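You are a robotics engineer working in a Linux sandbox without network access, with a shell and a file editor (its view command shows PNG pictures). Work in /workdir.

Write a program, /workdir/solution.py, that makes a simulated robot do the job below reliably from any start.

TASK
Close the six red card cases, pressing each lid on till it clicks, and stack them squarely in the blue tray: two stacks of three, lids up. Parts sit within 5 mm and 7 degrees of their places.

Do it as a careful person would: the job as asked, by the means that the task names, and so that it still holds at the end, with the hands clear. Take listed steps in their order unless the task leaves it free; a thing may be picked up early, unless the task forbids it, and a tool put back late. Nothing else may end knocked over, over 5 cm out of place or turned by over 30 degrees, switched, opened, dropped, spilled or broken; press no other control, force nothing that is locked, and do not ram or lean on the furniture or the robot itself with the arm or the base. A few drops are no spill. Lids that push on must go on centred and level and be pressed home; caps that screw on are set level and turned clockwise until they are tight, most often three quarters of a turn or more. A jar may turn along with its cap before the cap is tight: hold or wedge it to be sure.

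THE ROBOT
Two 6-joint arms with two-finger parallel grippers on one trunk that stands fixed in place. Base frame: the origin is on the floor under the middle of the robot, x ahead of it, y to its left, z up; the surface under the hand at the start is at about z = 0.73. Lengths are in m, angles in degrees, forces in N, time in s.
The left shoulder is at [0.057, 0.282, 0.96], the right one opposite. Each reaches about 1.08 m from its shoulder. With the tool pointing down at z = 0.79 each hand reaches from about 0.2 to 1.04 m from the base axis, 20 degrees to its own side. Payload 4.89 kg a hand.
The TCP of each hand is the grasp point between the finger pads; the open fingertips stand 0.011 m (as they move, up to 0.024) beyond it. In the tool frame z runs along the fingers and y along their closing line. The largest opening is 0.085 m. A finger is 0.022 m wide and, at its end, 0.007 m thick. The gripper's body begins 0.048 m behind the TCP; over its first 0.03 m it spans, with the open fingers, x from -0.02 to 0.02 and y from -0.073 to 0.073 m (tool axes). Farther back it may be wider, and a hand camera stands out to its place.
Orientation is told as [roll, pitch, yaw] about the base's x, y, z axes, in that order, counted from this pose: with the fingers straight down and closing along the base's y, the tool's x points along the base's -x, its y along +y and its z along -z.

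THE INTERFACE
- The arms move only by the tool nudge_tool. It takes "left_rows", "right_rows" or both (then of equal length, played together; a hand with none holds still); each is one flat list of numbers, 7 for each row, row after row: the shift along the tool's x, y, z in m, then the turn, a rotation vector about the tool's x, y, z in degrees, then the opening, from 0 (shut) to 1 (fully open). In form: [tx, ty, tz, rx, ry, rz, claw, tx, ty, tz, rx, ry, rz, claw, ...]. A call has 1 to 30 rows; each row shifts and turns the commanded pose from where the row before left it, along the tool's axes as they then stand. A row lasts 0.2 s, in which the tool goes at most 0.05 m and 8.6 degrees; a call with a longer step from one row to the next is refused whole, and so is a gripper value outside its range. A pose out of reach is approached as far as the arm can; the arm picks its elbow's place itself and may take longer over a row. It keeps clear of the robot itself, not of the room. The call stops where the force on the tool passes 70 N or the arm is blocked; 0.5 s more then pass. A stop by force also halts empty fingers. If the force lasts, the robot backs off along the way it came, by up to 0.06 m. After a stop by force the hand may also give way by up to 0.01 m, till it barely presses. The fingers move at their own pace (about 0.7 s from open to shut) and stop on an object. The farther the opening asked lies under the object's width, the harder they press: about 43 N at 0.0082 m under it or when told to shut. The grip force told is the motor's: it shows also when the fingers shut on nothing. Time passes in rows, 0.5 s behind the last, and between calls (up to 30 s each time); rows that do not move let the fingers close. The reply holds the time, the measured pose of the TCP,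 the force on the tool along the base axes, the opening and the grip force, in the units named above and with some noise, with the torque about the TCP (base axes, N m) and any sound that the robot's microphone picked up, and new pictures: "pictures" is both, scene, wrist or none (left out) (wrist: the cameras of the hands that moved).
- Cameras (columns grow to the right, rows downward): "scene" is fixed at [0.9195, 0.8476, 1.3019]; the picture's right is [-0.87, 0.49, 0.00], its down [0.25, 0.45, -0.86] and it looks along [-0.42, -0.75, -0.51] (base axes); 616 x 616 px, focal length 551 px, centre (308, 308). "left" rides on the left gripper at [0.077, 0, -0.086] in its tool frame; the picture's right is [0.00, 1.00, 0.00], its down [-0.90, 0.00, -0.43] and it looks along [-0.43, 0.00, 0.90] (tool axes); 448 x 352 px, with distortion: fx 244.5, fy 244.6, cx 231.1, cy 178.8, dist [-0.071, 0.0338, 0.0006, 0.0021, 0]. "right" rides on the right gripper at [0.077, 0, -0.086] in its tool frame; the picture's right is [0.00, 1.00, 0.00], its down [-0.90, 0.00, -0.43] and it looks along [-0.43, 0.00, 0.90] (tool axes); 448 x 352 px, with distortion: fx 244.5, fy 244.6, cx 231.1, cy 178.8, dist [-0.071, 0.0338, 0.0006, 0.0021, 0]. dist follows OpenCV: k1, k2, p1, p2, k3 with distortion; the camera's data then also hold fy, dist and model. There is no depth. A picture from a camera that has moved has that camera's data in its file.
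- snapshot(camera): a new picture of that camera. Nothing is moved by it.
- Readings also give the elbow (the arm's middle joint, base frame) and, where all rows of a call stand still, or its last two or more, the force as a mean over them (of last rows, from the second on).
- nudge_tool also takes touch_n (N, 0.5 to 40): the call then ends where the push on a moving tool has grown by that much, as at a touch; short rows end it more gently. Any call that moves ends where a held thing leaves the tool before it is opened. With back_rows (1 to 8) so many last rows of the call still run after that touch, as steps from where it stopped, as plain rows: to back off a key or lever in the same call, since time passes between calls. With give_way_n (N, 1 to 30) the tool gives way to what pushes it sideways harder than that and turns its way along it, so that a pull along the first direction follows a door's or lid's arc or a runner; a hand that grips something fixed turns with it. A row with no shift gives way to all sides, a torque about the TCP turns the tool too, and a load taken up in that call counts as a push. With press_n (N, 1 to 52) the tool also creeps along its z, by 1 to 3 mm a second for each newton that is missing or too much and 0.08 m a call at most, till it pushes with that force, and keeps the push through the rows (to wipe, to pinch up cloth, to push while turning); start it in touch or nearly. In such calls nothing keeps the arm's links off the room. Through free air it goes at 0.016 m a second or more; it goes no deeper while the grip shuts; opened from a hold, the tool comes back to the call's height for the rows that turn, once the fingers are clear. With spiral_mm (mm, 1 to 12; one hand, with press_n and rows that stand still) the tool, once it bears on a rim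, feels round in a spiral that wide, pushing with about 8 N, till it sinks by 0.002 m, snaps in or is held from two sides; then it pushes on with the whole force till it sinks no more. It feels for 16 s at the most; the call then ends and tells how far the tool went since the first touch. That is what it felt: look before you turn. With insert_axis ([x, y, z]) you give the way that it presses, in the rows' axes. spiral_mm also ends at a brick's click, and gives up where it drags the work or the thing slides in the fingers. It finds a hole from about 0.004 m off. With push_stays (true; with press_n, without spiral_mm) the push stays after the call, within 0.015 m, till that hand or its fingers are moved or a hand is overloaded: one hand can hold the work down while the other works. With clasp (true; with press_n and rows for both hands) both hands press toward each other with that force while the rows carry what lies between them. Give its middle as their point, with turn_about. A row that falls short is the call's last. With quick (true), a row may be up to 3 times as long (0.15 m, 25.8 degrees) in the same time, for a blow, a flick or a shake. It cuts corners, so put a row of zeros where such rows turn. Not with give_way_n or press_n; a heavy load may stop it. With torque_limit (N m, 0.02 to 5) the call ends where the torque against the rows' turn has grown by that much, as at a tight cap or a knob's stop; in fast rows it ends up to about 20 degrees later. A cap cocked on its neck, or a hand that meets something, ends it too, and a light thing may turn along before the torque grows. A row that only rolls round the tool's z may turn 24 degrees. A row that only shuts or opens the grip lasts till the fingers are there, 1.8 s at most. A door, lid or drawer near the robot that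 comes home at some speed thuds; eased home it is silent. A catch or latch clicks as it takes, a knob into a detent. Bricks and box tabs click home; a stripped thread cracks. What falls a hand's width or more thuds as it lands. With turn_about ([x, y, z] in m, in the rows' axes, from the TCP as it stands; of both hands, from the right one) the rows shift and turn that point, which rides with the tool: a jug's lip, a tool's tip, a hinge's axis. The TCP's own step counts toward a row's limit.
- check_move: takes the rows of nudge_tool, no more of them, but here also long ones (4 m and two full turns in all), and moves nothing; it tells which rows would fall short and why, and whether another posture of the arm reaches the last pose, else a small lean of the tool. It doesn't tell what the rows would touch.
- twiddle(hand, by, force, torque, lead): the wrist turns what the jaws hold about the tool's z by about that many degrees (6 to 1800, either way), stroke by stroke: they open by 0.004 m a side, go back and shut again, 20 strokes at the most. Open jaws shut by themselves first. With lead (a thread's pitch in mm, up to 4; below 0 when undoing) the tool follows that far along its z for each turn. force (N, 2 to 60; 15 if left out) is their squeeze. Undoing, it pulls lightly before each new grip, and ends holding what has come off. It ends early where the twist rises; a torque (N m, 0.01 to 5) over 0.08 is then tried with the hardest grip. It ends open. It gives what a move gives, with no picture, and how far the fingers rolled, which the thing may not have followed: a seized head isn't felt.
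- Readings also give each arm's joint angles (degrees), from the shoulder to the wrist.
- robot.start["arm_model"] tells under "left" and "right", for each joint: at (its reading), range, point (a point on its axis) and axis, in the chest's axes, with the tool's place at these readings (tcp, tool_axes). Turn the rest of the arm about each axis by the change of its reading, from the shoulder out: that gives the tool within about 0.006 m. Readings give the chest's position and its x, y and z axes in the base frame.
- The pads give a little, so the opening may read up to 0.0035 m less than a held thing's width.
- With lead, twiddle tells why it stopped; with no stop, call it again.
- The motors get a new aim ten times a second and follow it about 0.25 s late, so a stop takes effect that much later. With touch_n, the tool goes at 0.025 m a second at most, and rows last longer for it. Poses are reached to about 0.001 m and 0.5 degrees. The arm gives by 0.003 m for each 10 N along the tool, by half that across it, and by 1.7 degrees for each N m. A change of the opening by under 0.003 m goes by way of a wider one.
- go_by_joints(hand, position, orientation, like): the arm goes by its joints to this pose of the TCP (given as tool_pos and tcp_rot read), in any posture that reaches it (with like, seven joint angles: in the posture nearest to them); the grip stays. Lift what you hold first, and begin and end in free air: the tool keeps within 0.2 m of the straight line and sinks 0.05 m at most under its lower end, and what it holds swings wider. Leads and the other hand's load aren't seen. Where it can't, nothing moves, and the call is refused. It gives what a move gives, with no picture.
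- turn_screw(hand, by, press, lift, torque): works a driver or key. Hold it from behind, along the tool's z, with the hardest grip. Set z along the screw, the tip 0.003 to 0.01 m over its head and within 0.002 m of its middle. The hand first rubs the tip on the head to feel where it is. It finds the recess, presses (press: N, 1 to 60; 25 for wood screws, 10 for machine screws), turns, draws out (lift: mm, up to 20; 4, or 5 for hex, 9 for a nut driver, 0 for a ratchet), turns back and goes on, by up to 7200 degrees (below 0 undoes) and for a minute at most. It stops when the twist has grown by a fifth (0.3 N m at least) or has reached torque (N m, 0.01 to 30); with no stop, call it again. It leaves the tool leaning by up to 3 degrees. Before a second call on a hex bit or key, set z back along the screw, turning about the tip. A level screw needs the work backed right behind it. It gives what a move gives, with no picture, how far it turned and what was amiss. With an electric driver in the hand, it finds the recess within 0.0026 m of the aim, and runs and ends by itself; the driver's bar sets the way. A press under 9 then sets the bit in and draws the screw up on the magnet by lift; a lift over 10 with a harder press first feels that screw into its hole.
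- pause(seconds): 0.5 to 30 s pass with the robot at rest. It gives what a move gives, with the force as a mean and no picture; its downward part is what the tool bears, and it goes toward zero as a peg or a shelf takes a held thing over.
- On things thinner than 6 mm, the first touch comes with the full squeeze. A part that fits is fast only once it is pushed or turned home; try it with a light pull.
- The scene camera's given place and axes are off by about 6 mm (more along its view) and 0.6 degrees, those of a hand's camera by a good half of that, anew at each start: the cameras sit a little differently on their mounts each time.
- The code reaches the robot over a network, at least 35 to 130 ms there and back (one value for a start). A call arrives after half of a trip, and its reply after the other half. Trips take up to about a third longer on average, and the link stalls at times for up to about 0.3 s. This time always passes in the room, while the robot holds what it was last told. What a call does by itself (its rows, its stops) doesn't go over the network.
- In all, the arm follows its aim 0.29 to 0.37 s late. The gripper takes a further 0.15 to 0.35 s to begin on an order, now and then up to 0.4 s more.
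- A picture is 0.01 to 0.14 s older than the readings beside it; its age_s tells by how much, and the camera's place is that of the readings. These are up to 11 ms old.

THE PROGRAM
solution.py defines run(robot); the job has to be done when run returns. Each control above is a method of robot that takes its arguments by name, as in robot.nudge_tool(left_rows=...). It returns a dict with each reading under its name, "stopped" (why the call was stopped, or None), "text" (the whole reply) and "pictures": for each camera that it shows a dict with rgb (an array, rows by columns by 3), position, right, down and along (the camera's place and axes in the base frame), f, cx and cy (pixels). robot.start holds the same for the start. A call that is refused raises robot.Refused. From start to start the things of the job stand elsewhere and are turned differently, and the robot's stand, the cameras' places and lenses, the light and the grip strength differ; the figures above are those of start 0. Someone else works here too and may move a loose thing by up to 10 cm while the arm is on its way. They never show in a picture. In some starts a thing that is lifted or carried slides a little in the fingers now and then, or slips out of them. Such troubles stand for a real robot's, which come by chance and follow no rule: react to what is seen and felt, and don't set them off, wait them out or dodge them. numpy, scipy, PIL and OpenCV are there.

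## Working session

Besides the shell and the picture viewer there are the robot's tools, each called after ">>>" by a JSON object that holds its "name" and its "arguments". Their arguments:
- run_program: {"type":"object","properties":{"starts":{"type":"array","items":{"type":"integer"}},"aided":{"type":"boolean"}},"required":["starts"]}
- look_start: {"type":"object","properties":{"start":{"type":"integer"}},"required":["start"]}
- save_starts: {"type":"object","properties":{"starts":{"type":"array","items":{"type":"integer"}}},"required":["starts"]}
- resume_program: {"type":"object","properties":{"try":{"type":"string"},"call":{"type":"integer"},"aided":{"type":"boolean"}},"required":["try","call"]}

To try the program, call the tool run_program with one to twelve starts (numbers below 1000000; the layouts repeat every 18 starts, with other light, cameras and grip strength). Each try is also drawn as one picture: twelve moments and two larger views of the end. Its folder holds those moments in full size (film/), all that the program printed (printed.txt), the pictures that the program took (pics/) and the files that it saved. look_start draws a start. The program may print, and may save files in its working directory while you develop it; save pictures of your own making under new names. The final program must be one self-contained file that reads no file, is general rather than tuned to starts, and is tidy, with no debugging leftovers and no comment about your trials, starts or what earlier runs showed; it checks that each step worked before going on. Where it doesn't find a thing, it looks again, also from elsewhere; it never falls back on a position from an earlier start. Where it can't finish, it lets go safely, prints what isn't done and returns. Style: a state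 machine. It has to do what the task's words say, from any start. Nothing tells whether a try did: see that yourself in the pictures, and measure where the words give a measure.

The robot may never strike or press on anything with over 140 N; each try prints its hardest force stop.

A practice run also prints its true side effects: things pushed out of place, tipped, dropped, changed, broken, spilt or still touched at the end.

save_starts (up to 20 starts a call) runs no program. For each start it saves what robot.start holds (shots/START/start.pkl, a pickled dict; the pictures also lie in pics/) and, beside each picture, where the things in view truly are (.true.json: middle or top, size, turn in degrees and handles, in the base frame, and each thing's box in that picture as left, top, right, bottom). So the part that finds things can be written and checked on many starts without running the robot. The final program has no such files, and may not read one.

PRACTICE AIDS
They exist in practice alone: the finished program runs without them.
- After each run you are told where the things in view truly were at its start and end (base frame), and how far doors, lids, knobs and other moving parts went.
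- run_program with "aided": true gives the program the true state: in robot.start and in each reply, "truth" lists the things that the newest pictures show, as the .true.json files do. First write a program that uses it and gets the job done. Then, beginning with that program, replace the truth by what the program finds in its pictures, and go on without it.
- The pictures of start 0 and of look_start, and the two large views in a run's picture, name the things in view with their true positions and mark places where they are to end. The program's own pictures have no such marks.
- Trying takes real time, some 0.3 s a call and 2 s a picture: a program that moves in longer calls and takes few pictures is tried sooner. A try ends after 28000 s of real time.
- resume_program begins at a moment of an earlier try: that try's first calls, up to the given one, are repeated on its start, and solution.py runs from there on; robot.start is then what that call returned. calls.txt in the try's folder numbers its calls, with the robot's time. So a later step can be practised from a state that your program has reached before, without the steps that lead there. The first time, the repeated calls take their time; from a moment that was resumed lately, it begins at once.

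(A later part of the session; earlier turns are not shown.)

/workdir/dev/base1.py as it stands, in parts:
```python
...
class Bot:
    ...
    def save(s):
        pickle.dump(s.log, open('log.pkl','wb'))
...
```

>>> {"name": "run_program", "arguments": {"starts": [18,19,20,21,22,23,24,26], "aided": true}}

```text
start 18: the program ran to its end; ended at 23 s after 24 calls; force stops 0; side effects: none; picture: runs/007_start18/film.png
truly, at the start (base frame, m): red case base middle [0.568, 0.108, 0.753], turned -57.0 degrees; red case base middle [0.703, 0.367, 0.753], turned 87.0 degrees; red case base middle [0.585, -0.038, 0.753], turned 6.0 degrees; red case base middle [0.559, -0.425, 0.753], turned 82.0 degrees; red case base middle [0.704, -0.198, 0.753], turned 94.0 degrees; red case base middle [0.816, -0.355, 0.753], turned -88.0 degrees; red case lid middle [0.588, 0.44, 0.753], turned 108.0 degrees; red case lid middle [0.703, 0.208, 0.753], turned 92.0 degrees; red case lid middle [0.817, 0.365, 0.753], turned -88.0 degrees; red case lid middle [0.575, -0.18, 0.753], turned 16.0 degrees; red case lid middle [0.703, -0.357, 0.753], turned -93.0 degrees; red case lid middle [0.818, -0.195, 0.753], turned 88.0 degrees; stacking tray middle [0.748, 0.005, 0.749], turned -90.0 degrees; closing kit board middle [0.708, 0.005, 0.748], turned -90.0 degrees
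truly, at the end (base frame, m): red case base middle [0.568, 0.108, 0.753], turned -57.0 degrees; red case base middle [0.703, 0.367, 0.753], turned 87.0 degrees; red case base middle [0.585, -0.038, 0.753], turned 6.0 degrees; red case base middle [0.559, -0.425, 0.753], turned 82.0 degrees; red case base middle [0.704, -0.198, 0.753], turned 94.0 degrees; red case base middle [0.816, -0.355, 0.753], turned -88.0 degrees; red case lid middle [0.588, 0.44, 0.753], turned 108.0 degrees; red case lid middle [0.703, 0.208, 0.753], turned 92.0 degrees; red case lid middle [0.817, 0.365, 0.753], turned -88.0 degrees; red case lid middle [0.575, -0.18, 0.753], turned 16.0 degrees; red case lid middle [0.703, -0.357, 0.753], turned -93.0 degrees; red case lid middle [0.818, -0.195, 0.753], turned 88.0 degrees; closing kit board middle [0.708, 0.005, 0.748], turned -90.0 degrees; stacking tray middle [0.748, 0.005, 0.749], turned -90.0 degrees
2.1 None [array([ 0.6, -0.8,  0. ]), array([-0.6,  0.6,  1. ])] [array([0.74, 0.28, 1.01]), array([ 0.74, -0.14,  1.01])]
4.2 None [array([-1.3,  0.9,  1.8]), array([-1.6,  2.2,  0.4])] [array([0.74, 0.1 , 1.01]), array([ 0.74, -0.32,  1.01])]
7.3 None [array([ 0.5, -0.4, -0.3]), array([-0.7, -0.5,  1. ])] [array([0.69, 0.32, 0.9 ]), array([ 0.69, -0.24,  0.9 ])]
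12.3 None [array([ 0.1, -0. ,  0.2]), array([ 0.9, -1.4, -0.8])] [array([0.69, 0.2 , 0.9 ]), array([ 0.7 , -0.36,  0.9 ])]
14.8 None [array([ 2.5,  0.9, -0.3]), array([-1.5,  0.2,  1.1])]
17.1 None [array([-2.2,  0.1,  1.4]), array([-0.6,  0.4,  0.2])]
19.9 None [array([ 0.4,  0.3, -3.5]), array([ 0.5, -1.5,  0.5])]
22.6 None [array([-1.9, -1.2,  1.6]), array([0.9, 0. , 0.7])]

start 19: the program ran to its end; ended at 22 s after 24 calls; force stops 0; side effects: none; picture: runs/007_start19/film.png
truly, at the start (base frame, m): red case base middle [0.532, 0.156, 0.753], turned 132.0 degrees; red case base middle [0.653, 0.467, 0.753], turned 87.0 degrees; red case base middle [0.766, 0.305, 0.753], turned -92.0 degrees; red case base middle [0.537, -0.194, 0.753], turned 109.0 degrees; red case base middle [0.654, -0.098, 0.753], turned 94.0 degrees; red case base middle [0.779, -0.344, 0.752], turned -84.0 degrees; red case lid middle [0.508, 0.456, 0.753], turned 79.0 degrees; red case lid middle [0.653, 0.308, 0.753], turned 92.0 degrees; red case lid middle [0.767, 0.465, 0.753], turned -88.0 degrees; red case lid middle [0.52, -0.012, 0.753], turned -61.0 degrees; red case lid middle [0.653, -0.257, 0.753], turned -93.0 degrees; red case lid middle [0.768, -0.095, 0.753], turned 88.0 degrees; stacking tray middle [0.698, 0.105, 0.749], turned -90.0 degrees; closing kit board middle [0.658, 0.105, 0.748], turned -90.0 degrees
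truly, at the end (base frame, m): red case base middle [0.532, 0.156, 0.753], turned 132.0 degrees; red case base middle [0.653, 0.467, 0.753], turned 87.0 degrees; red case base middle [0.766, 0.305, 0.753], turned -92.0 degrees; red case base middle [0.537, -0.194, 0.753], turned 109.0 degrees; red case base middle [0.654, -0.098, 0.753], turned 94.0 degrees; red case base middle [0.779, -0.344, 0.752], turned -84.0 degrees; red case lid middle [0.508, 0.456, 0.753], turned 79.0 degrees; red case lid middle [0.653, 0.308, 0.753], turned 92.0 degrees; red case lid middle [0.767, 0.465, 0.753], turned -88.0 degrees; red case lid middle [0.653, -0.257, 0.753], turned -93.0 degrees; red case lid middle [0.768, -0.095, 0.753], turned 88.0 degrees; orange polishing cloth middle [1.066, 0.551, 0.751]; closing kit board middle [0.658, 0.105, 0.748], turned -90.0 degrees; stacking tray middle [0.698, 0.105, 0.749], turned -90.0 degrees
1.5 None [array([-1.7, -1. ,  0.1]), array([ 0.2,  0.4, -1.1])] [array([0.7 , 0.4 , 1.01]), array([ 0.71, -0.02,  1.01])]
3.7 None [array([-0.6, -1.3, -2.3]), array([ 0.6, -0.9,  0.2])] [array([0.7 , 0.22, 1.01]), array([ 0.72, -0.2 ,  1.01])]
6.8 None [array([0.3, 2.4, 0.8]), array([-0.9,  0.5,  1.1])] [array([0.66, 0.44, 0.9 ]), array([ 0.67, -0.13,  0.9 ])]
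11.6 None [array([0.8, 0.5, 0.6]), array([-0.4,  0. ,  0.1])] [array([0.66, 0.32, 0.9 ]), array([ 0.67, -0.24,  0.9 ])]
13.7 None [array([-0.6,  0.3,  0.8]), array([ 0.5, -2.1,  1.5])]
15.9 None [array([ 1.5, -0.1,  1.4]), array([0.5, 0.1, 0.2])]
18.6 None [array([ 1.4, -1.7, -0.5]), array([-0.3, -1.4, -0.7])]
21.4 None [array([-2.1,  1.5,  0.2]), array([ 0.9, -1.6, -1.1])]

start 20: the program ran to its end; ended at 23 s after 24 calls; force stops 0; side effects: none; picture: runs/007_start20/film.png
truly, at the start (base frame, m): red case base middle [0.636, 0.01, 0.753], turned -30.0 degrees; red case base middle [0.753, 0.417, 0.753], turned 87.0 degrees; red case base middle [0.866, 0.255, 0.753], turned -92.0 degrees; red case base middle [0.62, -0.389, 0.753], turned -78.0 degrees; red case base middle [0.754, -0.148, 0.753], turned 94.0 degrees; red case base middle [0.866, -0.305, 0.753], turned -88.0 degrees; red case lid middle [0.604, 0.492, 0.75], turned -86.0 degrees; red case lid middle [0.713, 0.261, 0.753], turned -142.0 degrees; red case lid middle [0.867, 0.415, 0.753], turned -88.0 degrees; red case lid middle [0.632, -0.203, 0.753], turned 77.0 degrees; red case lid middle [0.753, -0.307, 0.753], turned -93.0 degrees; red case lid middle [0.868, -0.145, 0.753], turned 88.0 degrees; closing kit board middle [0.758, 0.055, 0.748], turned -90.0 degrees
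truly, at the end (base frame, m): red case base middle [0.636, 0.01, 0.753], turned -30.0 degrees; red case base middle [0.753, 0.417, 0.753], turned 87.0 degrees; red case base middle [0.866, 0.255, 0.753], turned -92.0 degrees; red case base middle [0.62, -0.389, 0.753], turned -78.0 degrees; red case base middle [0.754, -0.148, 0.753], turned 94.0 degrees; red case base middle [0.866, -0.305, 0.753], turned -88.0 degrees; red case lid middle [0.604, 0.492, 0.75], turned -86.0 degrees; red case lid middle [0.713, 0.261, 0.753], turned -142.0 degrees; red case lid middle [0.867, 0.415, 0.753], turned -88.0 degrees; red case lid middle [0.632, -0.203, 0.753], turned 77.0 degrees; red case lid middle [0.753, -0.307, 0.753], turned -93.0 degrees; red case lid middle [0.868, -0.145, 0.753], turned 88.0 degrees; blue t-shirt middle [1.205, -0.342, 0.774]; closing kit board middle [0.758, 0.055, 0.748], turned -90.0 degrees; stacking tray middle [0.798, 0.055, 0.749], turned -90.0 degrees
2.5 None [array([-0.3,  1.4, -0.7]), array([-0.3, -0.5, -1.3])] [array([0.81, 0.33, 1.01]), array([ 0.77, -0.11,  1.01])]
4.8 None [array([-1.1, -1.3, -0.1]), array([-0.1, -0.5, -0.7])] [array([0.8 , 0.15, 1.01]), array([ 0.8 , -0.27,  1.01])]
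7.8 None [array([-0.6, -0.6,  0.5]), array([-0.3,  0.2,  0.3])] [array([0.77, 0.37, 0.9 ]), array([ 0.76, -0.19,  0.9 ])]
12.6 None [array([ 0.8, -0. , -0.5]), array([0.6, 0.5, 0.8])] [array([0.76, 0.25, 0.9 ]), array([ 0.75, -0.31,  0.9 ])]
14.7 None [array([ 0.1, -0.2, -0.2]), array([0.9, 0.5, 0.5])]
16.5 None [array([-0.4, -0.9, -0.6]), array([0.7, 0.4, 0.6])]
19.5 None [array([ 0. , -0.4,  1.5]), array([-0.1, -0.2,  0.6])]
22.8 None [array([1. , 0.9, 1.7]), array([-0.3,  0.6,  1.1])]

start 21: the program ran to its end; ended at 21 s after 24 calls; force stops 0; side effects: none; picture: runs/007_start21/film.png
truly, at the start (base frame, m): red case base middle [0.541, 0.31, 0.753], turned -87.0 degrees; red case base middle [0.653, 0.467, 0.753], turned 87.0 degrees; red case base middle [0.766, 0.305, 0.753], turned -92.0 degrees; red case base middle [0.54, -0.257, 0.753], turned -93.0 degrees; red case base middle [0.542, 0.114, 0.753], turned 169.0 degrees; red case base middle [0.766, -0.255, 0.753], turned -88.0 degrees; red case lid middle [0.536, 0.554, 0.752], turned -67.0 degrees; red case lid middle [0.653, 0.308, 0.753], turned 92.0 degrees; red case lid middle [0.767, 0.465, 0.753], turned -88.0 degrees; red case lid middle [0.539, -0.098, 0.753], turned -88.0 degrees; red case lid middle [0.653, -0.257, 0.753], turned -93.0 degrees; red case lid middle [0.768, -0.095, 0.753], turned 88.0 degrees; closing kit board middle [0.658, 0.105, 0.748], turned -90.0 degrees; stacking tray middle [0.698, 0.105, 0.749], turned -90.0 degrees
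truly, at the end (base frame, m): red case base middle [0.541, 0.31, 0.753], turned -87.0 degrees; red case base middle [0.653, 0.467, 0.753], turned 87.0 degrees; red case base middle [0.766, 0.305, 0.753], turned -92.0 degrees; red case base middle [0.54, -0.257, 0.753], turned -93.0 degrees; red case base middle [0.542, 0.114, 0.753], turned 169.0 degrees; red case base middle [0.766, -0.255, 0.753], turned -88.0 degrees; red case lid middle [0.536, 0.554, 0.752], turned -67.0 degrees; red case lid middle [0.653, 0.308, 0.753], turned 92.0 degrees; red case lid middle [0.767, 0.465, 0.753], turned -88.0 degrees; red case lid middle [0.539, -0.098, 0.753], turned -88.0 degrees; red case lid middle [0.653, -0.257, 0.753], turned -93.0 degrees; red case lid middle [0.768, -0.095, 0.753], turned 88.0 degrees; closing kit board middle [0.658, 0.105, 0.748], turned -90.0 degrees; stacking tray middle [0.698, 0.105, 0.749], turned -90.0 degrees
2.0 None [array([ 1. ,  1.3, -1.2]), array([ 0.8, -1.3, -0.7])] [array([0.7 , 0.43, 1.01]), array([0.7 , 0.01, 1.01])]
4.1 None [array([0.9, 0.3, 1.4]), array([-1.5, -0.5,  0.3])] [array([0.7 , 0.25, 1.01]), array([ 0.7 , -0.17,  1.01])]
7.2 None [array([-1.6, -0.9,  0.8]), array([ 0.1, -0.1, -0.6])] [array([0.65, 0.47, 0.9 ]), array([ 0.66, -0.09,  0.9 ])]
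12.1 None [array([ 0.7, -1.1,  0.2]), array([-0.4,  1.2,  0.3])] [array([0.66, 0.35, 0.9 ]), array([ 0.66, -0.21,  0.9 ])]
14.4 None [array([-1.5,  0.7,  0.3]), array([ 0.2,  0.5, -1.6])]
16.7 None [array([ 1.4, -0.5, -1.9]), array([-0.2,  1. , -1.3])]
18.8 None [array([-0.4, -0.5,  0.9]), array([-0.1,  0.4,  2.3])]
20.9 None [array([-0.8, -1.3,  0.1]), array([-1.8, -0.3,  0.7])]

start 22: the program ran to its end; ended at 21 s after 24 calls; force stops 0; side effects: none; picture: runs/007_start22/film.png
truly, at the start (base frame, m): red case base middle [0.573, 0.033, 0.753], turned -50.0 degrees; red case base middle [0.703, 0.417, 0.753], turned 87.0 degrees; red case base middle [0.816, 0.255, 0.753], turned -92.0 degrees; red case base middle [0.59, -0.307, 0.753], turned -93.0 degrees; red case base middle [0.704, -0.148, 0.753], turned 94.0 degrees; red case base middle [0.816, -0.305, 0.753], turned -88.0 degrees; red case lid middle [0.574, 0.333, 0.753], turned 160.0 degrees; red case lid middle [0.703, 0.258, 0.753], turned 92.0 degrees; red case lid middle [0.817, 0.415, 0.753], turned -88.0 degrees; red case lid middle [0.569, -0.147, 0.753], turned -53.0 degrees; red case lid middle [0.703, -0.307, 0.753], turned -93.0 degrees; red case lid middle [0.818, -0.145, 0.753], turned 88.0 degrees; closing kit board middle [0.708, 0.055, 0.748], turned -90.0 degrees; stacking tray middle [0.748, 0.055, 0.749], turned -90.0 degrees
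truly, at the end (base frame, m): red case base middle [0.573, 0.033, 0.753], turned -50.0 degrees; red case base middle [0.703, 0.417, 0.753], turned 87.0 degrees; red case base middle [0.816, 0.255, 0.753], turned -92.0 degrees; red case base middle [0.59, -0.307, 0.753], turned -93.0 degrees; red case base middle [0.704, -0.148, 0.753], turned 94.0 degrees; red case base middle [0.816, -0.305, 0.753], turned -88.0 degrees; red case lid middle [0.574, 0.333, 0.753], turned 160.0 degrees; red case lid middle [0.703, 0.258, 0.753], turned 92.0 degrees; red case lid middle [0.817, 0.415, 0.753], turned -88.0 degrees; red case lid middle [0.569, -0.147, 0.753], turned -53.0 degrees; red case lid middle [0.703, -0.307, 0.753], turned -93.0 degrees; red case lid middle [0.818, -0.145, 0.753], turned 88.0 degrees; closing kit board middle [0.708, 0.055, 0.748], turned -90.0 degrees; stacking tray middle [0.748, 0.055, 0.749], turned -90.0 degrees; blue t-shirt middle [1.155, -0.342, 0.774]
1.9 None [array([-2.1, -2.2, -1.7]), array([ 0.1, -1.3, -0.6])] [array([0.77, 0.32, 1.01]), array([ 0.75, -0.09,  1.01])]
3.9 None [array([1.2, 2.2, 1. ]), array([-0.3, -1.5,  0. ])] [array([0.76, 0.15, 1.01]), array([ 0.75, -0.27,  1.01])]
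7.0 None [array([ 2.1, -0.2,  1.8]), array([-0.4, -0.6, -0.8])] [array([0.73, 0.37, 0.9 ]), array([ 0.7 , -0.19,  0.9 ])]
11.9 None [array([1.3, 2.1, 0.5]), array([0.4, 0.2, 0. ])] [array([0.72, 0.25, 0.9 ]), array([ 0.7 , -0.31,  0.9 ])]
14.1 None [array([2. , 0.6, 0.5]), array([ 0.6, -0.4, -0.4])]
16.3 None [array([ 2.2,  0.5, -2.3]), array([ 0.4, -0.2,  0. ])]
18.0 None [array([-2. , -1.7,  0.8]), array([-1. , -0.9, -1.6])]
21.0 None [array([-0.8,  0.2,  2. ]), array([-0.6,  1.3, -0.7])]

start 23: the program ran to its end; ended at 23 s after 24 calls; force stops 0; side effects: none; picture: runs/007_start23/film.png
truly, at the start (base frame, m): red case base middle [0.681, 0.197, 0.753], turned 90.0 degrees; red case base middle [0.813, 0.396, 0.753], turned 85.0 degrees; red case base middle [0.832, 0.206, 0.753], turned 161.0 degrees; red case base middle [0.664, -0.333, 0.753], turned -175.0 degrees; red case base middle [0.804, -0.198, 0.753], turned 94.0 degrees; red case base middle [0.916, -0.355, 0.753], turned -88.0 degrees; red case lid middle [0.686, 0.449, 0.752], turned -113.0 degrees; red case lid middle [0.674, 0.018, 0.753], turned 135.0 degrees; red case lid middle [0.917, 0.365, 0.753], turned -88.0 degrees; red case lid middle [0.666, -0.134, 0.753], turned -8.0 degrees; red case lid middle [0.803, -0.357, 0.753], turned -93.0 degrees; red case lid middle [0.918, -0.195, 0.753], turned 88.0 degrees
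truly, at the end (base frame, m): red case base middle [0.681, 0.197, 0.753], turned 90.0 degrees; red case base middle [0.813, 0.396, 0.753], turned 85.0 degrees; red case base middle [0.832, 0.206, 0.753], turned 161.0 degrees; red case base middle [0.664, -0.333, 0.753], turned -175.0 degrees; red case base middle [0.804, -0.198, 0.753], turned 94.0 degrees; red case base middle [0.916, -0.355, 0.753], turned -88.0 degrees; red case lid middle [0.686, 0.449, 0.752], turned -113.0 degrees; red case lid middle [0.674, 0.018, 0.753], turned 135.0 degrees; red case lid middle [0.917, 0.365, 0.753], turned -88.0 degrees; red case lid middle [0.666, -0.134, 0.753], turned -8.0 degrees; red case lid middle [0.803, -0.357, 0.753], turned -93.0 degrees; red case lid middle [0.918, -0.195, 0.753], turned 88.0 degrees; closing kit board middle [0.808, 0.005, 0.748], turned -90.0 degrees; stacking tray middle [0.848, 0.005, 0.749], turned -90.0 degrees; reject base with a missing corner middle [0.52, 0.71, 0.861], turned 98.0 degrees
2.4 None [array([-2.3, -1. , -1. ]), array([ 1.2, -1.7, -0.6])] [array([0.83, 0.31, 1.01]), array([ 0.81, -0.13,  1.02])]
4.2 None [array([0.2, 1.2, 0. ]), array([-0.4,  0. ,  0.4])] [array([0.8 , 0.14, 1.02]), array([ 0.85, -0.29,  1.01])]
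7.2 None [array([ 0.7, -0.4, -0.2]), array([-0.9,  0.3, -1.1])] [array([0.79, 0.34, 0.9 ]), array([ 0.8 , -0.22,  0.9 ])]
12.1 None [array([ 0.8, -0.1,  0.4]), array([-0.6,  0. , -0.8])] [array([0.79, 0.23, 0.9 ]), array([ 0.8 , -0.33,  0.9 ])]
15.1 None [array([-1.1, -1. ,  0.6]), array([0.2, 0.7, 0.1])]
16.8 None [array([0.6, 0.1, 0.5]), array([0.6, 0.2, 0.3])]
19.9 None [array([-0.5, -0.8, -0.6]), array([0.7, 0.2, 0.3])]
22.9 None [array([ 1. , -1.3,  0.5]), array([ 0.1, -0.2, -0.1])]

start 24: the program ran to its end; ended at 20 s after 23 calls; force stops 0; side effects: none; picture: runs/007_start24/film.png
truly, at the start (base frame, m): red case base middle [0.722, 0.219, 0.753], turned -108.0 degrees; red case base middle [0.853, 0.417, 0.753], turned 87.0 degrees; red case base middle [0.966, 0.255, 0.753], turned -92.0 degrees; red case base middle [0.729, -0.367, 0.753], turned 67.0 degrees; red case base middle [0.742, -0.159, 0.753], turned 179.0 degrees; red case base middle [0.966, -0.305, 0.753], turned -88.0 degrees; red case lid middle [0.738, 0.417, 0.753], turned -92.0 degrees; red case lid middle [0.853, 0.258, 0.753], turned 92.0 degrees; red case lid middle [0.967, 0.415, 0.753], turned -88.0 degrees; red case lid middle [0.767, 0.05, 0.753], turned -98.0 degrees; red case lid middle [0.853, -0.307, 0.753], turned -93.0 degrees; red case lid middle [0.968, -0.145, 0.753], turned 88.0 degrees; closing kit board middle [0.858, 0.055, 0.748], turned -90.0 degrees; stacking tray middle [0.898, 0.055, 0.749], turned -90.0 degrees
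truly, at the end (base frame, m): red case base middle [0.722, 0.219, 0.753], turned -108.0 degrees; red case base middle [0.853, 0.417, 0.753], turned 87.0 degrees; red case base middle [0.966, 0.255, 0.753], turned -92.0 degrees; red case base middle [0.729, -0.367, 0.753], turned 67.0 degrees; red case base middle [0.742, -0.159, 0.753], turned 179.0 degrees; red case base middle [0.966, -0.305, 0.753], turned -88.0 degrees; red case lid middle [0.738, 0.417, 0.753], turned -92.0 degrees; red case lid middle [0.853, 0.258, 0.753], turned 92.0 degrees; red case lid middle [0.967, 0.415, 0.753], turned -88.0 degrees; red case lid middle [0.767, 0.05, 0.753], turned -98.0 degrees; red case lid middle [0.853, -0.307, 0.753], turned -93.0 degrees; red case lid middle [0.968, -0.145, 0.753], turned 88.0 degrees; closing kit board middle [0.858, 0.055, 0.748], turned -90.0 degrees; stacking tray middle [0.898, 0.055, 0.749], turned -90.0 degrees
1.9 None [array([0.7, 1.3, 0.8]), array([3.5, 2. , 1. ])] [array([0.87, 0.37, 1.02]), array([ 0.84, -0.09,  1.02])]
3.8 None [array([ 4.3, -1. , -1.1]), array([-4.2, -6. , -2.8])] [array([0.84, 0.2 , 1.02]), array([ 0.86, -0.25,  1.01])]
7.0 None [array([-4.5, -0.2,  0.6]), array([-0.6,  2.8,  1.8])] [array([0.86, 0.4 , 0.9 ]), array([ 0.85, -0.16,  0.9 ])]
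11.9 None [array([ 0.4,  1.3, -0.2]), array([0.8, 0.2, 0. ])] [array([0.86, 0.29, 0.9 ]), array([ 0.85, -0.27,  0.9 ])]
13.8 None [array([1.2, 0.5, 0.8]), array([-0.5, -1.9,  1.4])]
15.8 None [array([ 0.2, -1.5,  2.1]), array([ 0. , -0.1,  1.3])]
17.5 None [array([-0.8, -1.5, -1.7])]
19.5 None [array([-0.9,  3. ,  0.4]), array([1.1, 0.5, 0. ])]

start 26: the program ran to its end; ended at 22 s after 21 calls; force stops 0; side effects: none; picture: runs/007_start26/film.png
truly, at the start (base frame, m): red case base middle [0.749, 0.22, 0.753], turned 23.0 degrees; red case base middle [1.004, 0.293, 0.753], turned 42.0 degrees; red case base middle [0.969, 0.098, 0.753], turned -137.0 degrees; red case base middle [0.342, -0.189, 0.752], turned -150.0 degrees; red case base middle [0.59, -0.097, 0.753], turned 124.0 degrees; red case base middle [0.573, -0.298, 0.753], turned -133.0 degrees; red case lid middle [0.951, 0.431, 0.75], turned -163.0 degrees; red case lid middle [0.892, 0.18, 0.753], turned 47.0 degrees; red case lid middle [1.083, 0.21, 0.753], turned -133.0 degrees; red case lid middle [0.552, 0.052, 0.753], turned -141.0 degrees; red case lid middle [0.492, -0.219, 0.753], turned -138.0 degrees; red case lid middle [0.688, -0.186, 0.753], turned 43.0 degrees; stacking tray middle [0.78, 0.005, 0.749], turned -135.0 degrees; closing kit board middle [0.752, 0.033, 0.748], turned -135.0 degrees
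truly, at the end (base frame, m): red case base middle [0.749, 0.22, 0.753], turned 23.0 degrees; red case base middle [1.004, 0.293, 0.753], turned 42.0 degrees; red case base middle [0.969, 0.098, 0.753], turned -137.0 degrees; red case base middle [0.342, -0.189, 0.752], turned -150.0 degrees; red case base middle [0.59, -0.097, 0.753], turned 124.0 degrees; red case base middle [0.573, -0.298, 0.753], turned -133.0 degrees; red case lid middle [0.951, 0.431, 0.75], turned -163.0 degrees; red case lid middle [0.892, 0.18, 0.753], turned 47.0 degrees; red case lid middle [1.083, 0.21, 0.753], turned -133.0 degrees; red case lid middle [0.552, 0.052, 0.753], turned -141.0 degrees; red case lid middle [0.492, -0.219, 0.753], turned -138.0 degrees; red case lid middle [0.688, -0.186, 0.753], turned 43.0 degrees; closing kit board middle [0.752, 0.033, 0.748], turned -135.0 degrees; stacking tray middle [0.78, 0.005, 0.749], turned -135.0 degrees; blue t-shirt middle [0.786, -0.564, 0.774]
2.7 None [array([-1.1, -1.5, -1.4]), array([-0.1, -2.3,  0.3])] [array([0.89, 0.23, 1.01]), array([ 0.7 , -0.09,  1.01])]
4.6 None [array([-0.3, -0.7,  0.7]), array([-1.8, -2.2, -1.4])] [array([0.83, 0.1 , 1.02]), array([ 0.57, -0.21,  1.01])]
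7.7 None [array([-0.2,  2.2,  1.5]), array([1.5, 3.4, 2.6])] [array([0.95, 0.28, 0.91]), array([ 0.59, -0.12,  0.9 ])]
13.4 None [array([-0.9,  0.1, -0.2]), array([-1.1, -1.1, -0.1])] [array([0.91, 0.19, 0.9 ]), array([ 0.51, -0.21,  0.9 ])]
15.3 None [array([-0.4, -1.3, -1.3])]
16.9 None [array([1.8, 1.3, 0.4]), array([ 0.3, -0.6, -1. ])]
19.2 None [array([ 0.5,  2. , -3. ])]
21.5 None [array([-1.2, -1.1,  3.2])]
```

```bash
cd /workdir; ls runs; cat runs/*start26/printed.txt
```

```text
002_start4
003_start13
004_start13
005_start13
006_start13
007_start18
007_start19
007_start20
007_start21
007_start22
007_start23
007_start24
007_start26
2.7 None [array([-1.1, -1.5, -1.4]), array([-0.1, -2.3,  0.3])] [array([0.89, 0.23, 1.01]), array([ 0.7 , -0.09,  1.01])]
4.6 None [array([-0.3, -0.7,  0.7]), array([-1.8, -2.2, -1.4])] [array([0.83, 0.1 , 1.02]), array([ 0.57, -0.21,  1.01])]
7.7 None [array([-0.2,  2.2,  1.5]), array([1.5, 3.4, 2.6])] [array([0.95, 0.28, 0.91]), array([ 0.59, -0.12,  0.9 ])]
13.4 None [array([-0.9,  0.1, -0.2]), array([-1.1, -1.1, -0.1])] [array([0.91, 0.19, 0.9 ]), array([ 0.51, -0.21,  0.9 ])]
15.3 None [array([-0.4, -1.3, -1.3])]
16.9 None [array([1.8, 1.3, 0.4]), array([ 0.3, -0.6, -1. ])]
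19.2 None [array([ 0.5,  2. , -3. ])]
21.5 None [array([-1.2, -1.1,  3.2])]
```

```bash
cd /workdir; ls; ls src dev runs shots | head -100; cat src/a_head.py src/b_geom.py src/c_arm.py
```

```text
all.txt
dev
m0.png
m1.png
m2.png
pics
runs
shots
solution.py
src
start0
w.png
z.png
dev:
base0.py
base1.py
chk.py
collect.py
e1.py
e2.py
e3.py
e4.py
grip_geo.py
kin.py
mont.py

runs:
002_start4
003_start13
004_start13
005_start13
006_start13
007_start18
007_start19
007_start20
007_start21
007_start22
007_start23
007_start24
007_start26

shots:
0
1
10
11
12
13
14
15
16
17
2
3
4
5
6
7
8
9

src:
a_head.py
b_geom.py
c_arm.py
"""Closes six card cases and stacks them in the tray, two stacks of three.

The job is a state machine (see Job).  Lengths are in m, angles in degrees.  A pose is a
4 x 4 matrix in the base frame.
"""
import itertools
import math
from dataclasses import dataclass, field

import cv2
import numpy as np
from scipy.spatial.transform import Rotation

# ---------------------------------------------------------------------------- geometry

DOWN = np.diag([-1.0, 1.0, -1.0, 1.0])      # a tool that points straight down, yaw 0


def shift(x=0.0, y=0.0, z=0.0):
    pose = np.eye(4)
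    pose[:3, 3] = x, y, z
    return pose


def turn(axis, degrees):
    i, j = {"x": (1, 2), "y": (2, 0), "z": (0, 1)}[axis]
    c, s = math.cos(math.radians(degrees)), math.sin(math.radians(degrees))
    pose = np.eye(4)
    pose[i, i], pose[i, j], pose[j, i], pose[j, j] = c, -s, s, c
    return pose


def spin(vector):
    """The turn by a rotation vector given in radians."""
    pose = np.eye(4)
    pose[:3, :3] = cv2.Rodrigues(np.asarray(vector, float))[0]
    return pose


def inverse(pose):
    result = np.eye(4)
    result[:3, :3] = pose[:3, :3].T
    result[:3, 3] = -pose[:3, :3].T @ pose[:3, 3]
    return result


def apply(pose, points):
    return np.asarray(points, float) @ pose[:3, :3].T + pose[:3, 3]


def rotvec(pose):
    return Rotation.from_matrix(pose[:3, :3]).as_rotvec()


def raised(pose, height):
    return shift(z=height) @ pose


def flat_pose(x, y, z, yaw):
    return shift(x, y, z) @ turn("z", yaw)


def yaw_of(pose):
    return math.degrees(math.atan2(pose[1, 0], pose[0, 0]))


def tilt_of(pose):
    return math.degrees(math.acos(min(1.0, abs(pose[2, 2]))))


def wrap(angle, period=360.0):
    return (angle + period / 2) % period - period / 2


def apart(a, b):
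    """The level distance between two poses."""
    return math.hypot(a[0, 3] - b[0, 3], a[1, 3] - b[1, 3])


def cross(a, b):
    return np.array([a[1] * b[2] - a[2] * b[1], a[2] * b[0] - a[0] * b[2], a[0] * b[1] - a[1] * b[0]])


# -------------------------------------------------------------------------------- arms

ROW_SHIFT, ROW_TURN = 0.045, 8.3    # the longest row that is sent
MAX_OPENING = 0.085
MIN_ELBOW = 10.0                    # a straighter arm is out of reach
MIN_WRIST = 12.0                    # nearer to its stretched pose the wrist would whirl


class Arm:
    """One arm: its kinematics, the pose it was last sent to and its camera's true mount."""

    def __init__(self, name, start):
        model = start["arm_model"][name]
        point, axis = np.array(model["point"]), np.array(model["axis"])

        def in_plane(link):
            return np.linalg.norm(link - axis[1] * (link @ axis[1]))

        self.name = name
        self.side = 1 if name == "left" else -1
        self.root = point[0] + start["chest position"]
        self.upper, self.fore = in_plane(point[3] - point[1]), in_plane(point[4] - point[3])
        self.offset = abs((point[5] - point[0]) @ axis[1])
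        self.wrist = abs((point[6] - point[5]) @ axis[5])
        self.hand = abs((np.array(model["tcp"]) - point[5]) @ axis[6])
        self.low, self.high = (np.delete(model["range"], 2, axis=0) + [4.0, -4.0]).T
        self.low[2] = MIN_ELBOW
        self.low[4], self.high[4] = MIN_WRIST, 180.0 - MIN_WRIST
        self.mount = np.eye(4)
        self.claw = 1.0
        self.read(start)
        self.aim = self.pose

    def read(self, reply):
        roll, pitch, yaw = reply[self.name + "_tcp_rot"]
        self.pose = (shift(*reply[self.name + "_tool_pos"])
                     @ turn("z", yaw) @ turn("y", pitch) @ turn("x", roll) @ DOWN)
        self.force = np.array(reply[self.name + "_force"])
        self.torque = np.array(reply[self.name + "_wrist_torque"])
        self.opening = reply[self.name + "_opening"]

    def joints(self, pose):
        """The joint angles for a tool pose with the elbow up, or None if it is out of reach."""
        tool_x, tool_z = pose[:3, 0], pose[:3, 2]
        centre = pose[:3, 3] - self.hand * tool_z - self.root
        radius = math.hypot(centre[0], centre[1])
        if radius < 2 * self.offset:
            return None
        heading = math.atan2(centre[1], centre[0]) + self.side * math.asin(self.offset / radius)
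        ahead = np.array([math.cos(heading), math.sin(heading), 0.0])
        normal = np.array([-ahead[1], ahead[0], 0.0])
        link = cross(tool_z, normal)
        link /= max(math.sqrt(link @ link), 1e-9)
        end = centre - self.wrist * link
        out, up = end @ ahead, end[2]
        bend = (out ** 2 + up ** 2 - self.upper ** 2 - self.fore ** 2) / (2 * self.upper * self.fore)
        if abs(bend) > 1:
            return None
        elbow = math.acos(bend)
        shoulder = (math.atan2(out, up)
                    - math.atan2(self.fore * math.sin(elbow), self.upper + self.fore * bend))
        angles = np.degrees([
            -self.side * heading, shoulder, elbow,
            shoulder + elbow - math.atan2(-link[2], link @ ahead),
            math.acos(np.clip(-self.side * tool_z @ normal, -1, 1)),
            -self.side * math.atan2(cross(tool_x, link) @ tool_z, -link @ tool_x)])
        return angles if np.all((angles >= self.low) & (angles <= self.high)) else None

    def forward(self, angles):
        base, shoulder, elbow, pitch, swing, roll = angles
        return (shift(*self.root) @ turn("z", -self.side * base) @ shift(y=-self.side * self.offset)
                @ turn("y", shoulder) @ shift(z=self.upper) @ turn("y", elbow) @ shift(z=self.fore)
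                @ turn("y", -pitch) @ shift(x=self.wrist) @ turn("x", self.side * (swing - 90))
                @ DOWN @ turn("z", -self.side * roll) @ shift(z=self.hand))

    def follows(self, poses):
        """Whether the arm gets through these poses without a jump of a joint."""
        before = None
        for pose in poses:
            angles = self.joints(pose)
            if angles is None or (before is not None and np.abs(angles - before).max() > 45):
                return False
            before = angles
        return True

    def line(self, start, goal, step=ROW_SHIFT):
        """Poses, a row apart, from start to goal: straight if the arm can, else by its joints."""
        change = goal @ inverse(start)
        way = goal[:3, 3] - start[:3, 3]
        twist = math.degrees(math.atan2(change[1, 0] - change[0, 1], change[0, 0] + change[1, 1]))
        lean = rotvec(turn("z", -twist) @ change)
        for yaw in (twist, twist - math.copysign(360, twist)):
            angle = math.hypot(yaw, math.degrees(np.linalg.norm(lean)))
            count = max(1, math.ceil(np.linalg.norm(way) / step), math.ceil(angle / ROW_TURN))
            poses = []
            for share in np.arange(1, count + 1) / count:
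                pose = turn("z", yaw * share) @ spin(lean * share) @ start
                pose[:3, 3] = start[:3, 3] + way * share
                poses.append(pose)
            if count == 1 or self.follows(poses):
                return poses
        return self.arc(start, goal)

    def arc(self, start, goal):
        first, last = self.joints(start), self.joints(goal)
        if first is None or last is None:
            return None
        count = math.ceil(np.abs(last - first).sum() / ROW_TURN
                          + np.linalg.norm(goal[:3, 3] - start[:3, 3]) / ROW_SHIFT)
        poses = [self.forward(first + (last - first) * i / count) for i in range(1, count)] + [goal]
        lowest = min(start[2, 3], goal[2, 3])
        return [raised(pose, max(0.0, lowest - pose[2, 3])) for pose in poses]

    def route(self, *stops, step=ROW_SHIFT):
        """The poses from the present aim through the stops, or None if there is no way."""
        poses = []
        for start, goal in zip((self.aim,) + stops, stops):
            leg = self.line(start, goal, step)
            if leg is None:
                return None
            poses += leg
        return poses


class Robot:
    """Sends paths to the arms and keeps their readings."""

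    def __init__(self, link):
        self.link = link
        self.arms = [Arm(name, link.start) for name in ("left", "right")]
        self.reply = link.start

    def other(self, arm):
        return self.arms[arm is self.arms[0]]

    def play(self, paths, rest=1, **options):
        """Plays {arm: poses} together, then some still rows.  True if nothing stopped it."""
        count = max(len(poses) for poses in paths.values()) + rest
        paths = {arm: poses + poses[-1:] * (count - len(poses)) for arm, poses in paths.items()}
        for first in range(0, count, 30):
            rows = {}
            for arm, poses in paths.items():
                numbers = rows[arm.name + "_rows"] = []
                for pose in poses[first:first + 30]:
                    step = inverse(arm.aim) @ pose
                    numbers += [*step[:3, 3], *np.degrees(rotvec(step)), arm.claw]
                    arm.aim = pose
            rows = {key: [round(float(v), 7) for v in numbers] for key, numbers in rows.items()}
            self.reply = self.link.nudge_tool(**rows, **options)
            for arm in self.arms:
                arm.read(self.reply)
            for arm in paths:
                self.track(arm)
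            if self.reply["stopped"]:
                return False
        return True

    def track(self, arm):
        """Draws the remembered aim toward the measured pose, so that errors do not add up."""
        error = inverse(arm.aim) @ arm.pose
        if self.reply["stopped"]:
            arm.aim = arm.pose
        elif np.linalg.norm(arm.force) < 2.5:
            gain = 1.0 if np.linalg.norm(error[:3, 3]) > 0.003 else 0.3
            arm.aim = arm.aim @ shift(*error[:3, 3] * gain) @ spin(rotvec(error) * gain)

    def heard(self, sound):
        return any(sound in line for line in self.reply["text"].splitlines() if line.startswith("heard"))
```

```bash
cd /workdir; cat dev/collect.py; cat dev/mont.py; cat shots/0/pics/*scene*.true.json | head -c 3000; ls shots/0 shots/0/pics runs/007_start18
```

```text
import pickle
def view_pose(arm, target, distance, heading):
    for lean in (0, 8, 16, 24, 32, 40, 48):
        out = np.array(target[:2]) - arm.root[:2]; out /= np.linalg.norm(out)
        swing = spin(np.radians(lean) * np.array([out[1], -out[0], 0]))
        pose = shift(*target) @ swing @ turn('z', heading) @ DOWN @ turn('y', 11) @ shift(-0.077 + distance * math.sin(math.radians(11)), 0, 0.086 - distance * math.cos(math.radians(11)))
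        q = arm.joints(pose)
        if q is not None and q[2] > 25: return pose
def run(link):
    rb = Robot(link)
    truth = {}
    for t in link.start['truth']: truth[(t['name'], tuple(t['centre']))] = t
    log = []
    parts = [t for t in truth.values() if 'case' in t['name']]
    xy = np.array([t['centre'][:2] for t in parts]); c = xy.mean(0)
    u = np.linalg.svd(xy - c)[2][0]; u *= np.sign(u[1]); head = math.degrees(math.atan2(u[1], u[0])) - 90
    def snap(arm, tag):
        r = link.snapshot(camera=arm.name)
        log.append(dict(tag=tag, hand=arm.name, pic=r['pictures'][arm.name], truth=r['truth'], tool=arm.pose, opening=arm.opening))
    L, R = rb.arms
    plan = [((0.30, 0.36, 0), (0.12, 0.36, 0)), ((0.12, 0.36, 0), (0.30, 0.36, 0)), ((0.28, 0.25, 75), (0.28, 0.25, 75)), ((0.28, 0.25, -75), (0.28, 0.25, -75))]
    for st in plan:
        paths = {}
        for arm, (a, d, yaw) in zip(rb.arms, st):
            p = view_pose(arm, [*(c + u * a * arm.side), 0.75], d, head + yaw)
            paths[arm] = arm.route(p)
        rb.play(paths)
        print(rb.reply['time'], rb.reply['stopped'], [((a.pose - paths[a][-1])[:3, 3] * 1000).round(1) for a in rb.arms], [a.pose[:3,3].round(2) for a in rb.arms])
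        for arm in rb.arms: snap(arm, 'survey')
    rng = np.random.default_rng(int(abs(link.start['left_tool_pos'][0]) * 1e4))
    parts.sort(key=lambda t: -np.dot(t['centre'][:2], u))
    for k in range(4):
        paths = {}
        for arm, t in zip(rb.arms, (parts[rng.integers(2) + (0, 2, 4, 1)[k]], parts[6 + (1, 2, 4, 3)[k] + rng.integers(2)])):
            if arm is R and k == 0: t = parts[9]
            if arm is R and k == 2: t = parts[10 + rng.integers(2)]
            opts = [flat_pose(*t['centre'][:2], 0.805, t['yaw'] + f) @ DOWN for f in (0, 180)]
            opts = [p for p in opts if arm.joints(p) is not None and arm.route(p)]
            if opts: paths[arm] = min((arm.route(p) for p in opts), key=len)
        if not paths: continue
        rb.play(paths)
        print(rb.reply['time'], rb.reply['stopped'], [((a.pose - paths[a][-1])[:3, 3] * 1000).round(1) for a in paths])
        for arm in paths: snap(arm, 'close')
    pickle.dump(dict(start=link.start, log=log), open('log.pkl', 'wb'))
import pickle,sys,numpy as np
from PIL import Image, ImageDraw
L=pickle.load(open(sys.argv[1]+'/log.pkl','rb'))
L=[l for l in L if l[1]!='scene']
n=4
W=Image.new('RGB',(448*n,352*((len(L)+n-1)//n)))
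for i,(t,c,r,l) in enumerate(L):
    im=Image.fromarray(r['pictures'][c]['rgb']); ImageDraw.Draw(im).text((3,3),f'{i} {t}',fill=(255,255,0))
    W.paste(im,(448*(i%n),352*(i//n)))
W.save('w.png')
{"time_s": 0.0, "things": [{"name": "red case base", "centre": [0.568, 0.108, 0.753], "size": [0.125, 0.08, 0.022], "yaw": -57.0, "tilt": 0, "foot_top_z": [0.742, 0.764], "box": [232, 315, 314, 364]}, {"name": "red case base", "centre": [0.703, 0.367, 0.753], "size": [0.125, 0.08, 0.022], "yaw": 87.0, "tilt": 0, "foot_top_z": [0.742, 0.764], "box": [226, 420, 318, 513]}, {"name": "red case base", "centre": [0.585, -0.038, 0.753], "size": [0.125, 0.08, 0.022], "yaw": 6.0, "tilt": 0, "foot_top_z": [0.742, 0.764], "box": [194, 284, 269, 328]}, {"name": "red case base", "centre": [0.559, -0.425, 0.753], "size": [0.125, 0.08, 0.022], "yaw": 82.0, "tilt": 0, "foot_top_z": [0.742, 0.764], "box": [161, 219, 202, 250]}, {"name": "red case base", "centre": [0.704, -0.198, 0.753], "size": [0.125, 0.08, 0.022], "yaw": 94.0, "tilt": 0, "foot_top_z": [0.742, 0.764], "box": [121, 265, 178, 307]}, {"name": "red case base", "centre": [0.816, -0.355, 0.753], "size": [0.125, 0.08, 0.022], "yaw": -88.0, "tilt": 0, "foot_top_z": [0.742, 0.764], "box": [54, 250, 105, 288]}, {"name": "red case lid", "centre": [0.588, 0.44, 0.753], "size": [0.125, 0.08, 0.022], "yaw": 108.0, "tilt": 0, "foot_top_z": [0.742, 0.764], "box": [319, 425, 429, 515]}, {"name": "red case lid", "centre": [0.703, 0.208, 0.753], "size": [0.125, 0.08, 0.022], "yaw": 92.0, "tilt": 0, "foot_top_z": [0.742, 0.764], "box": [185, 362, 264, 433]}, {"name": "red case lid", "centre": [0.817, 0.365, 0.753], "size": [0.125, 0.08, 0.022], "yaw": -88.0, "tilt": 180, "foot_top_z": [0.742, 0.764], "box": [139, 447, 236, 552]}, {"name": "red case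 lid", "centre": [0.575, -0.18, 0.753], "size": [0.125, 0.08, 0.022], "yaw": 16.0, "tilt": 0, "foot_top_z": [0.742, 0.764], "box": [176, 257, 243, 295]}, {"name": "red case lid", "centre": [0.703, -0.357, 0.753], "size": [0.125, 0.08, 0.022], "yaw": -93.0, "tilt": 180, "foot_top_z": [0.742, 0.764], "box": [107, 239, 153, 274]}, {"name": "red case lid", "centre": [0.818, -0.195, 0.753], "size": [0.125, 0.08, 0.022], "yaw": 88.0, "tilt": 0, "foot_top_z": [0.742, 0.764], "box": [66, 279, 120, 323]}, {"name": "closing kit board", "centre": [0.708, 0.005, 0.748], "size": [0.88, 0.34, 0.036], "yaw": -90.0, "tilt": 0, "foot_top_z": [0.73, 0.766], "box": [42, 240, 390, 582]}, {"name": "stacking tray", "centre": [0.748, 0.005, 0.749], "size": [0.212, 0.141, 0.014], "yaw": -90.0, "tilt": 0, "foot_top_z": [0.742, 0.756], "box": [102, 302, 216, 388]}]}runs/007_start18:
calls.txt
film
film.png
log.pkl
pics
printed.txt
solution.py

shots/0:
pics
start.pkl

shots/0/pics:
000_left.json
000_left.png
000_left.true.json
000_right.json
000_right.png
000_right.true.json
000_scene.json
000_scene.png
000_scene.true.json
```

```bash
cd /workdir; cat > dev/mont2.py <<'EOF'
import pickle,sys,numpy as np
from PIL import Image, ImageDraw
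D=pickle.load(open(sys.argv[1]+'/log.pkl','rb'))
L=D['log']
n=4
W=Image.new('RGB',(448*n,352*((len(L)+n-1)//n)))
for i,l in enumerate(L):
    im=Image.fromarray(l['pic']['rgb']); ImageDraw.Draw(im).text((3,3),f"{i} {l['tag']} {l['hand']}",fill=(255,255,0))
    W.paste(im,(448*(i%n),352*(i//n)))
W.save('w.png')
EOF
python3 dev/mont2.py runs/007_start18
```

```text
(no output)
```

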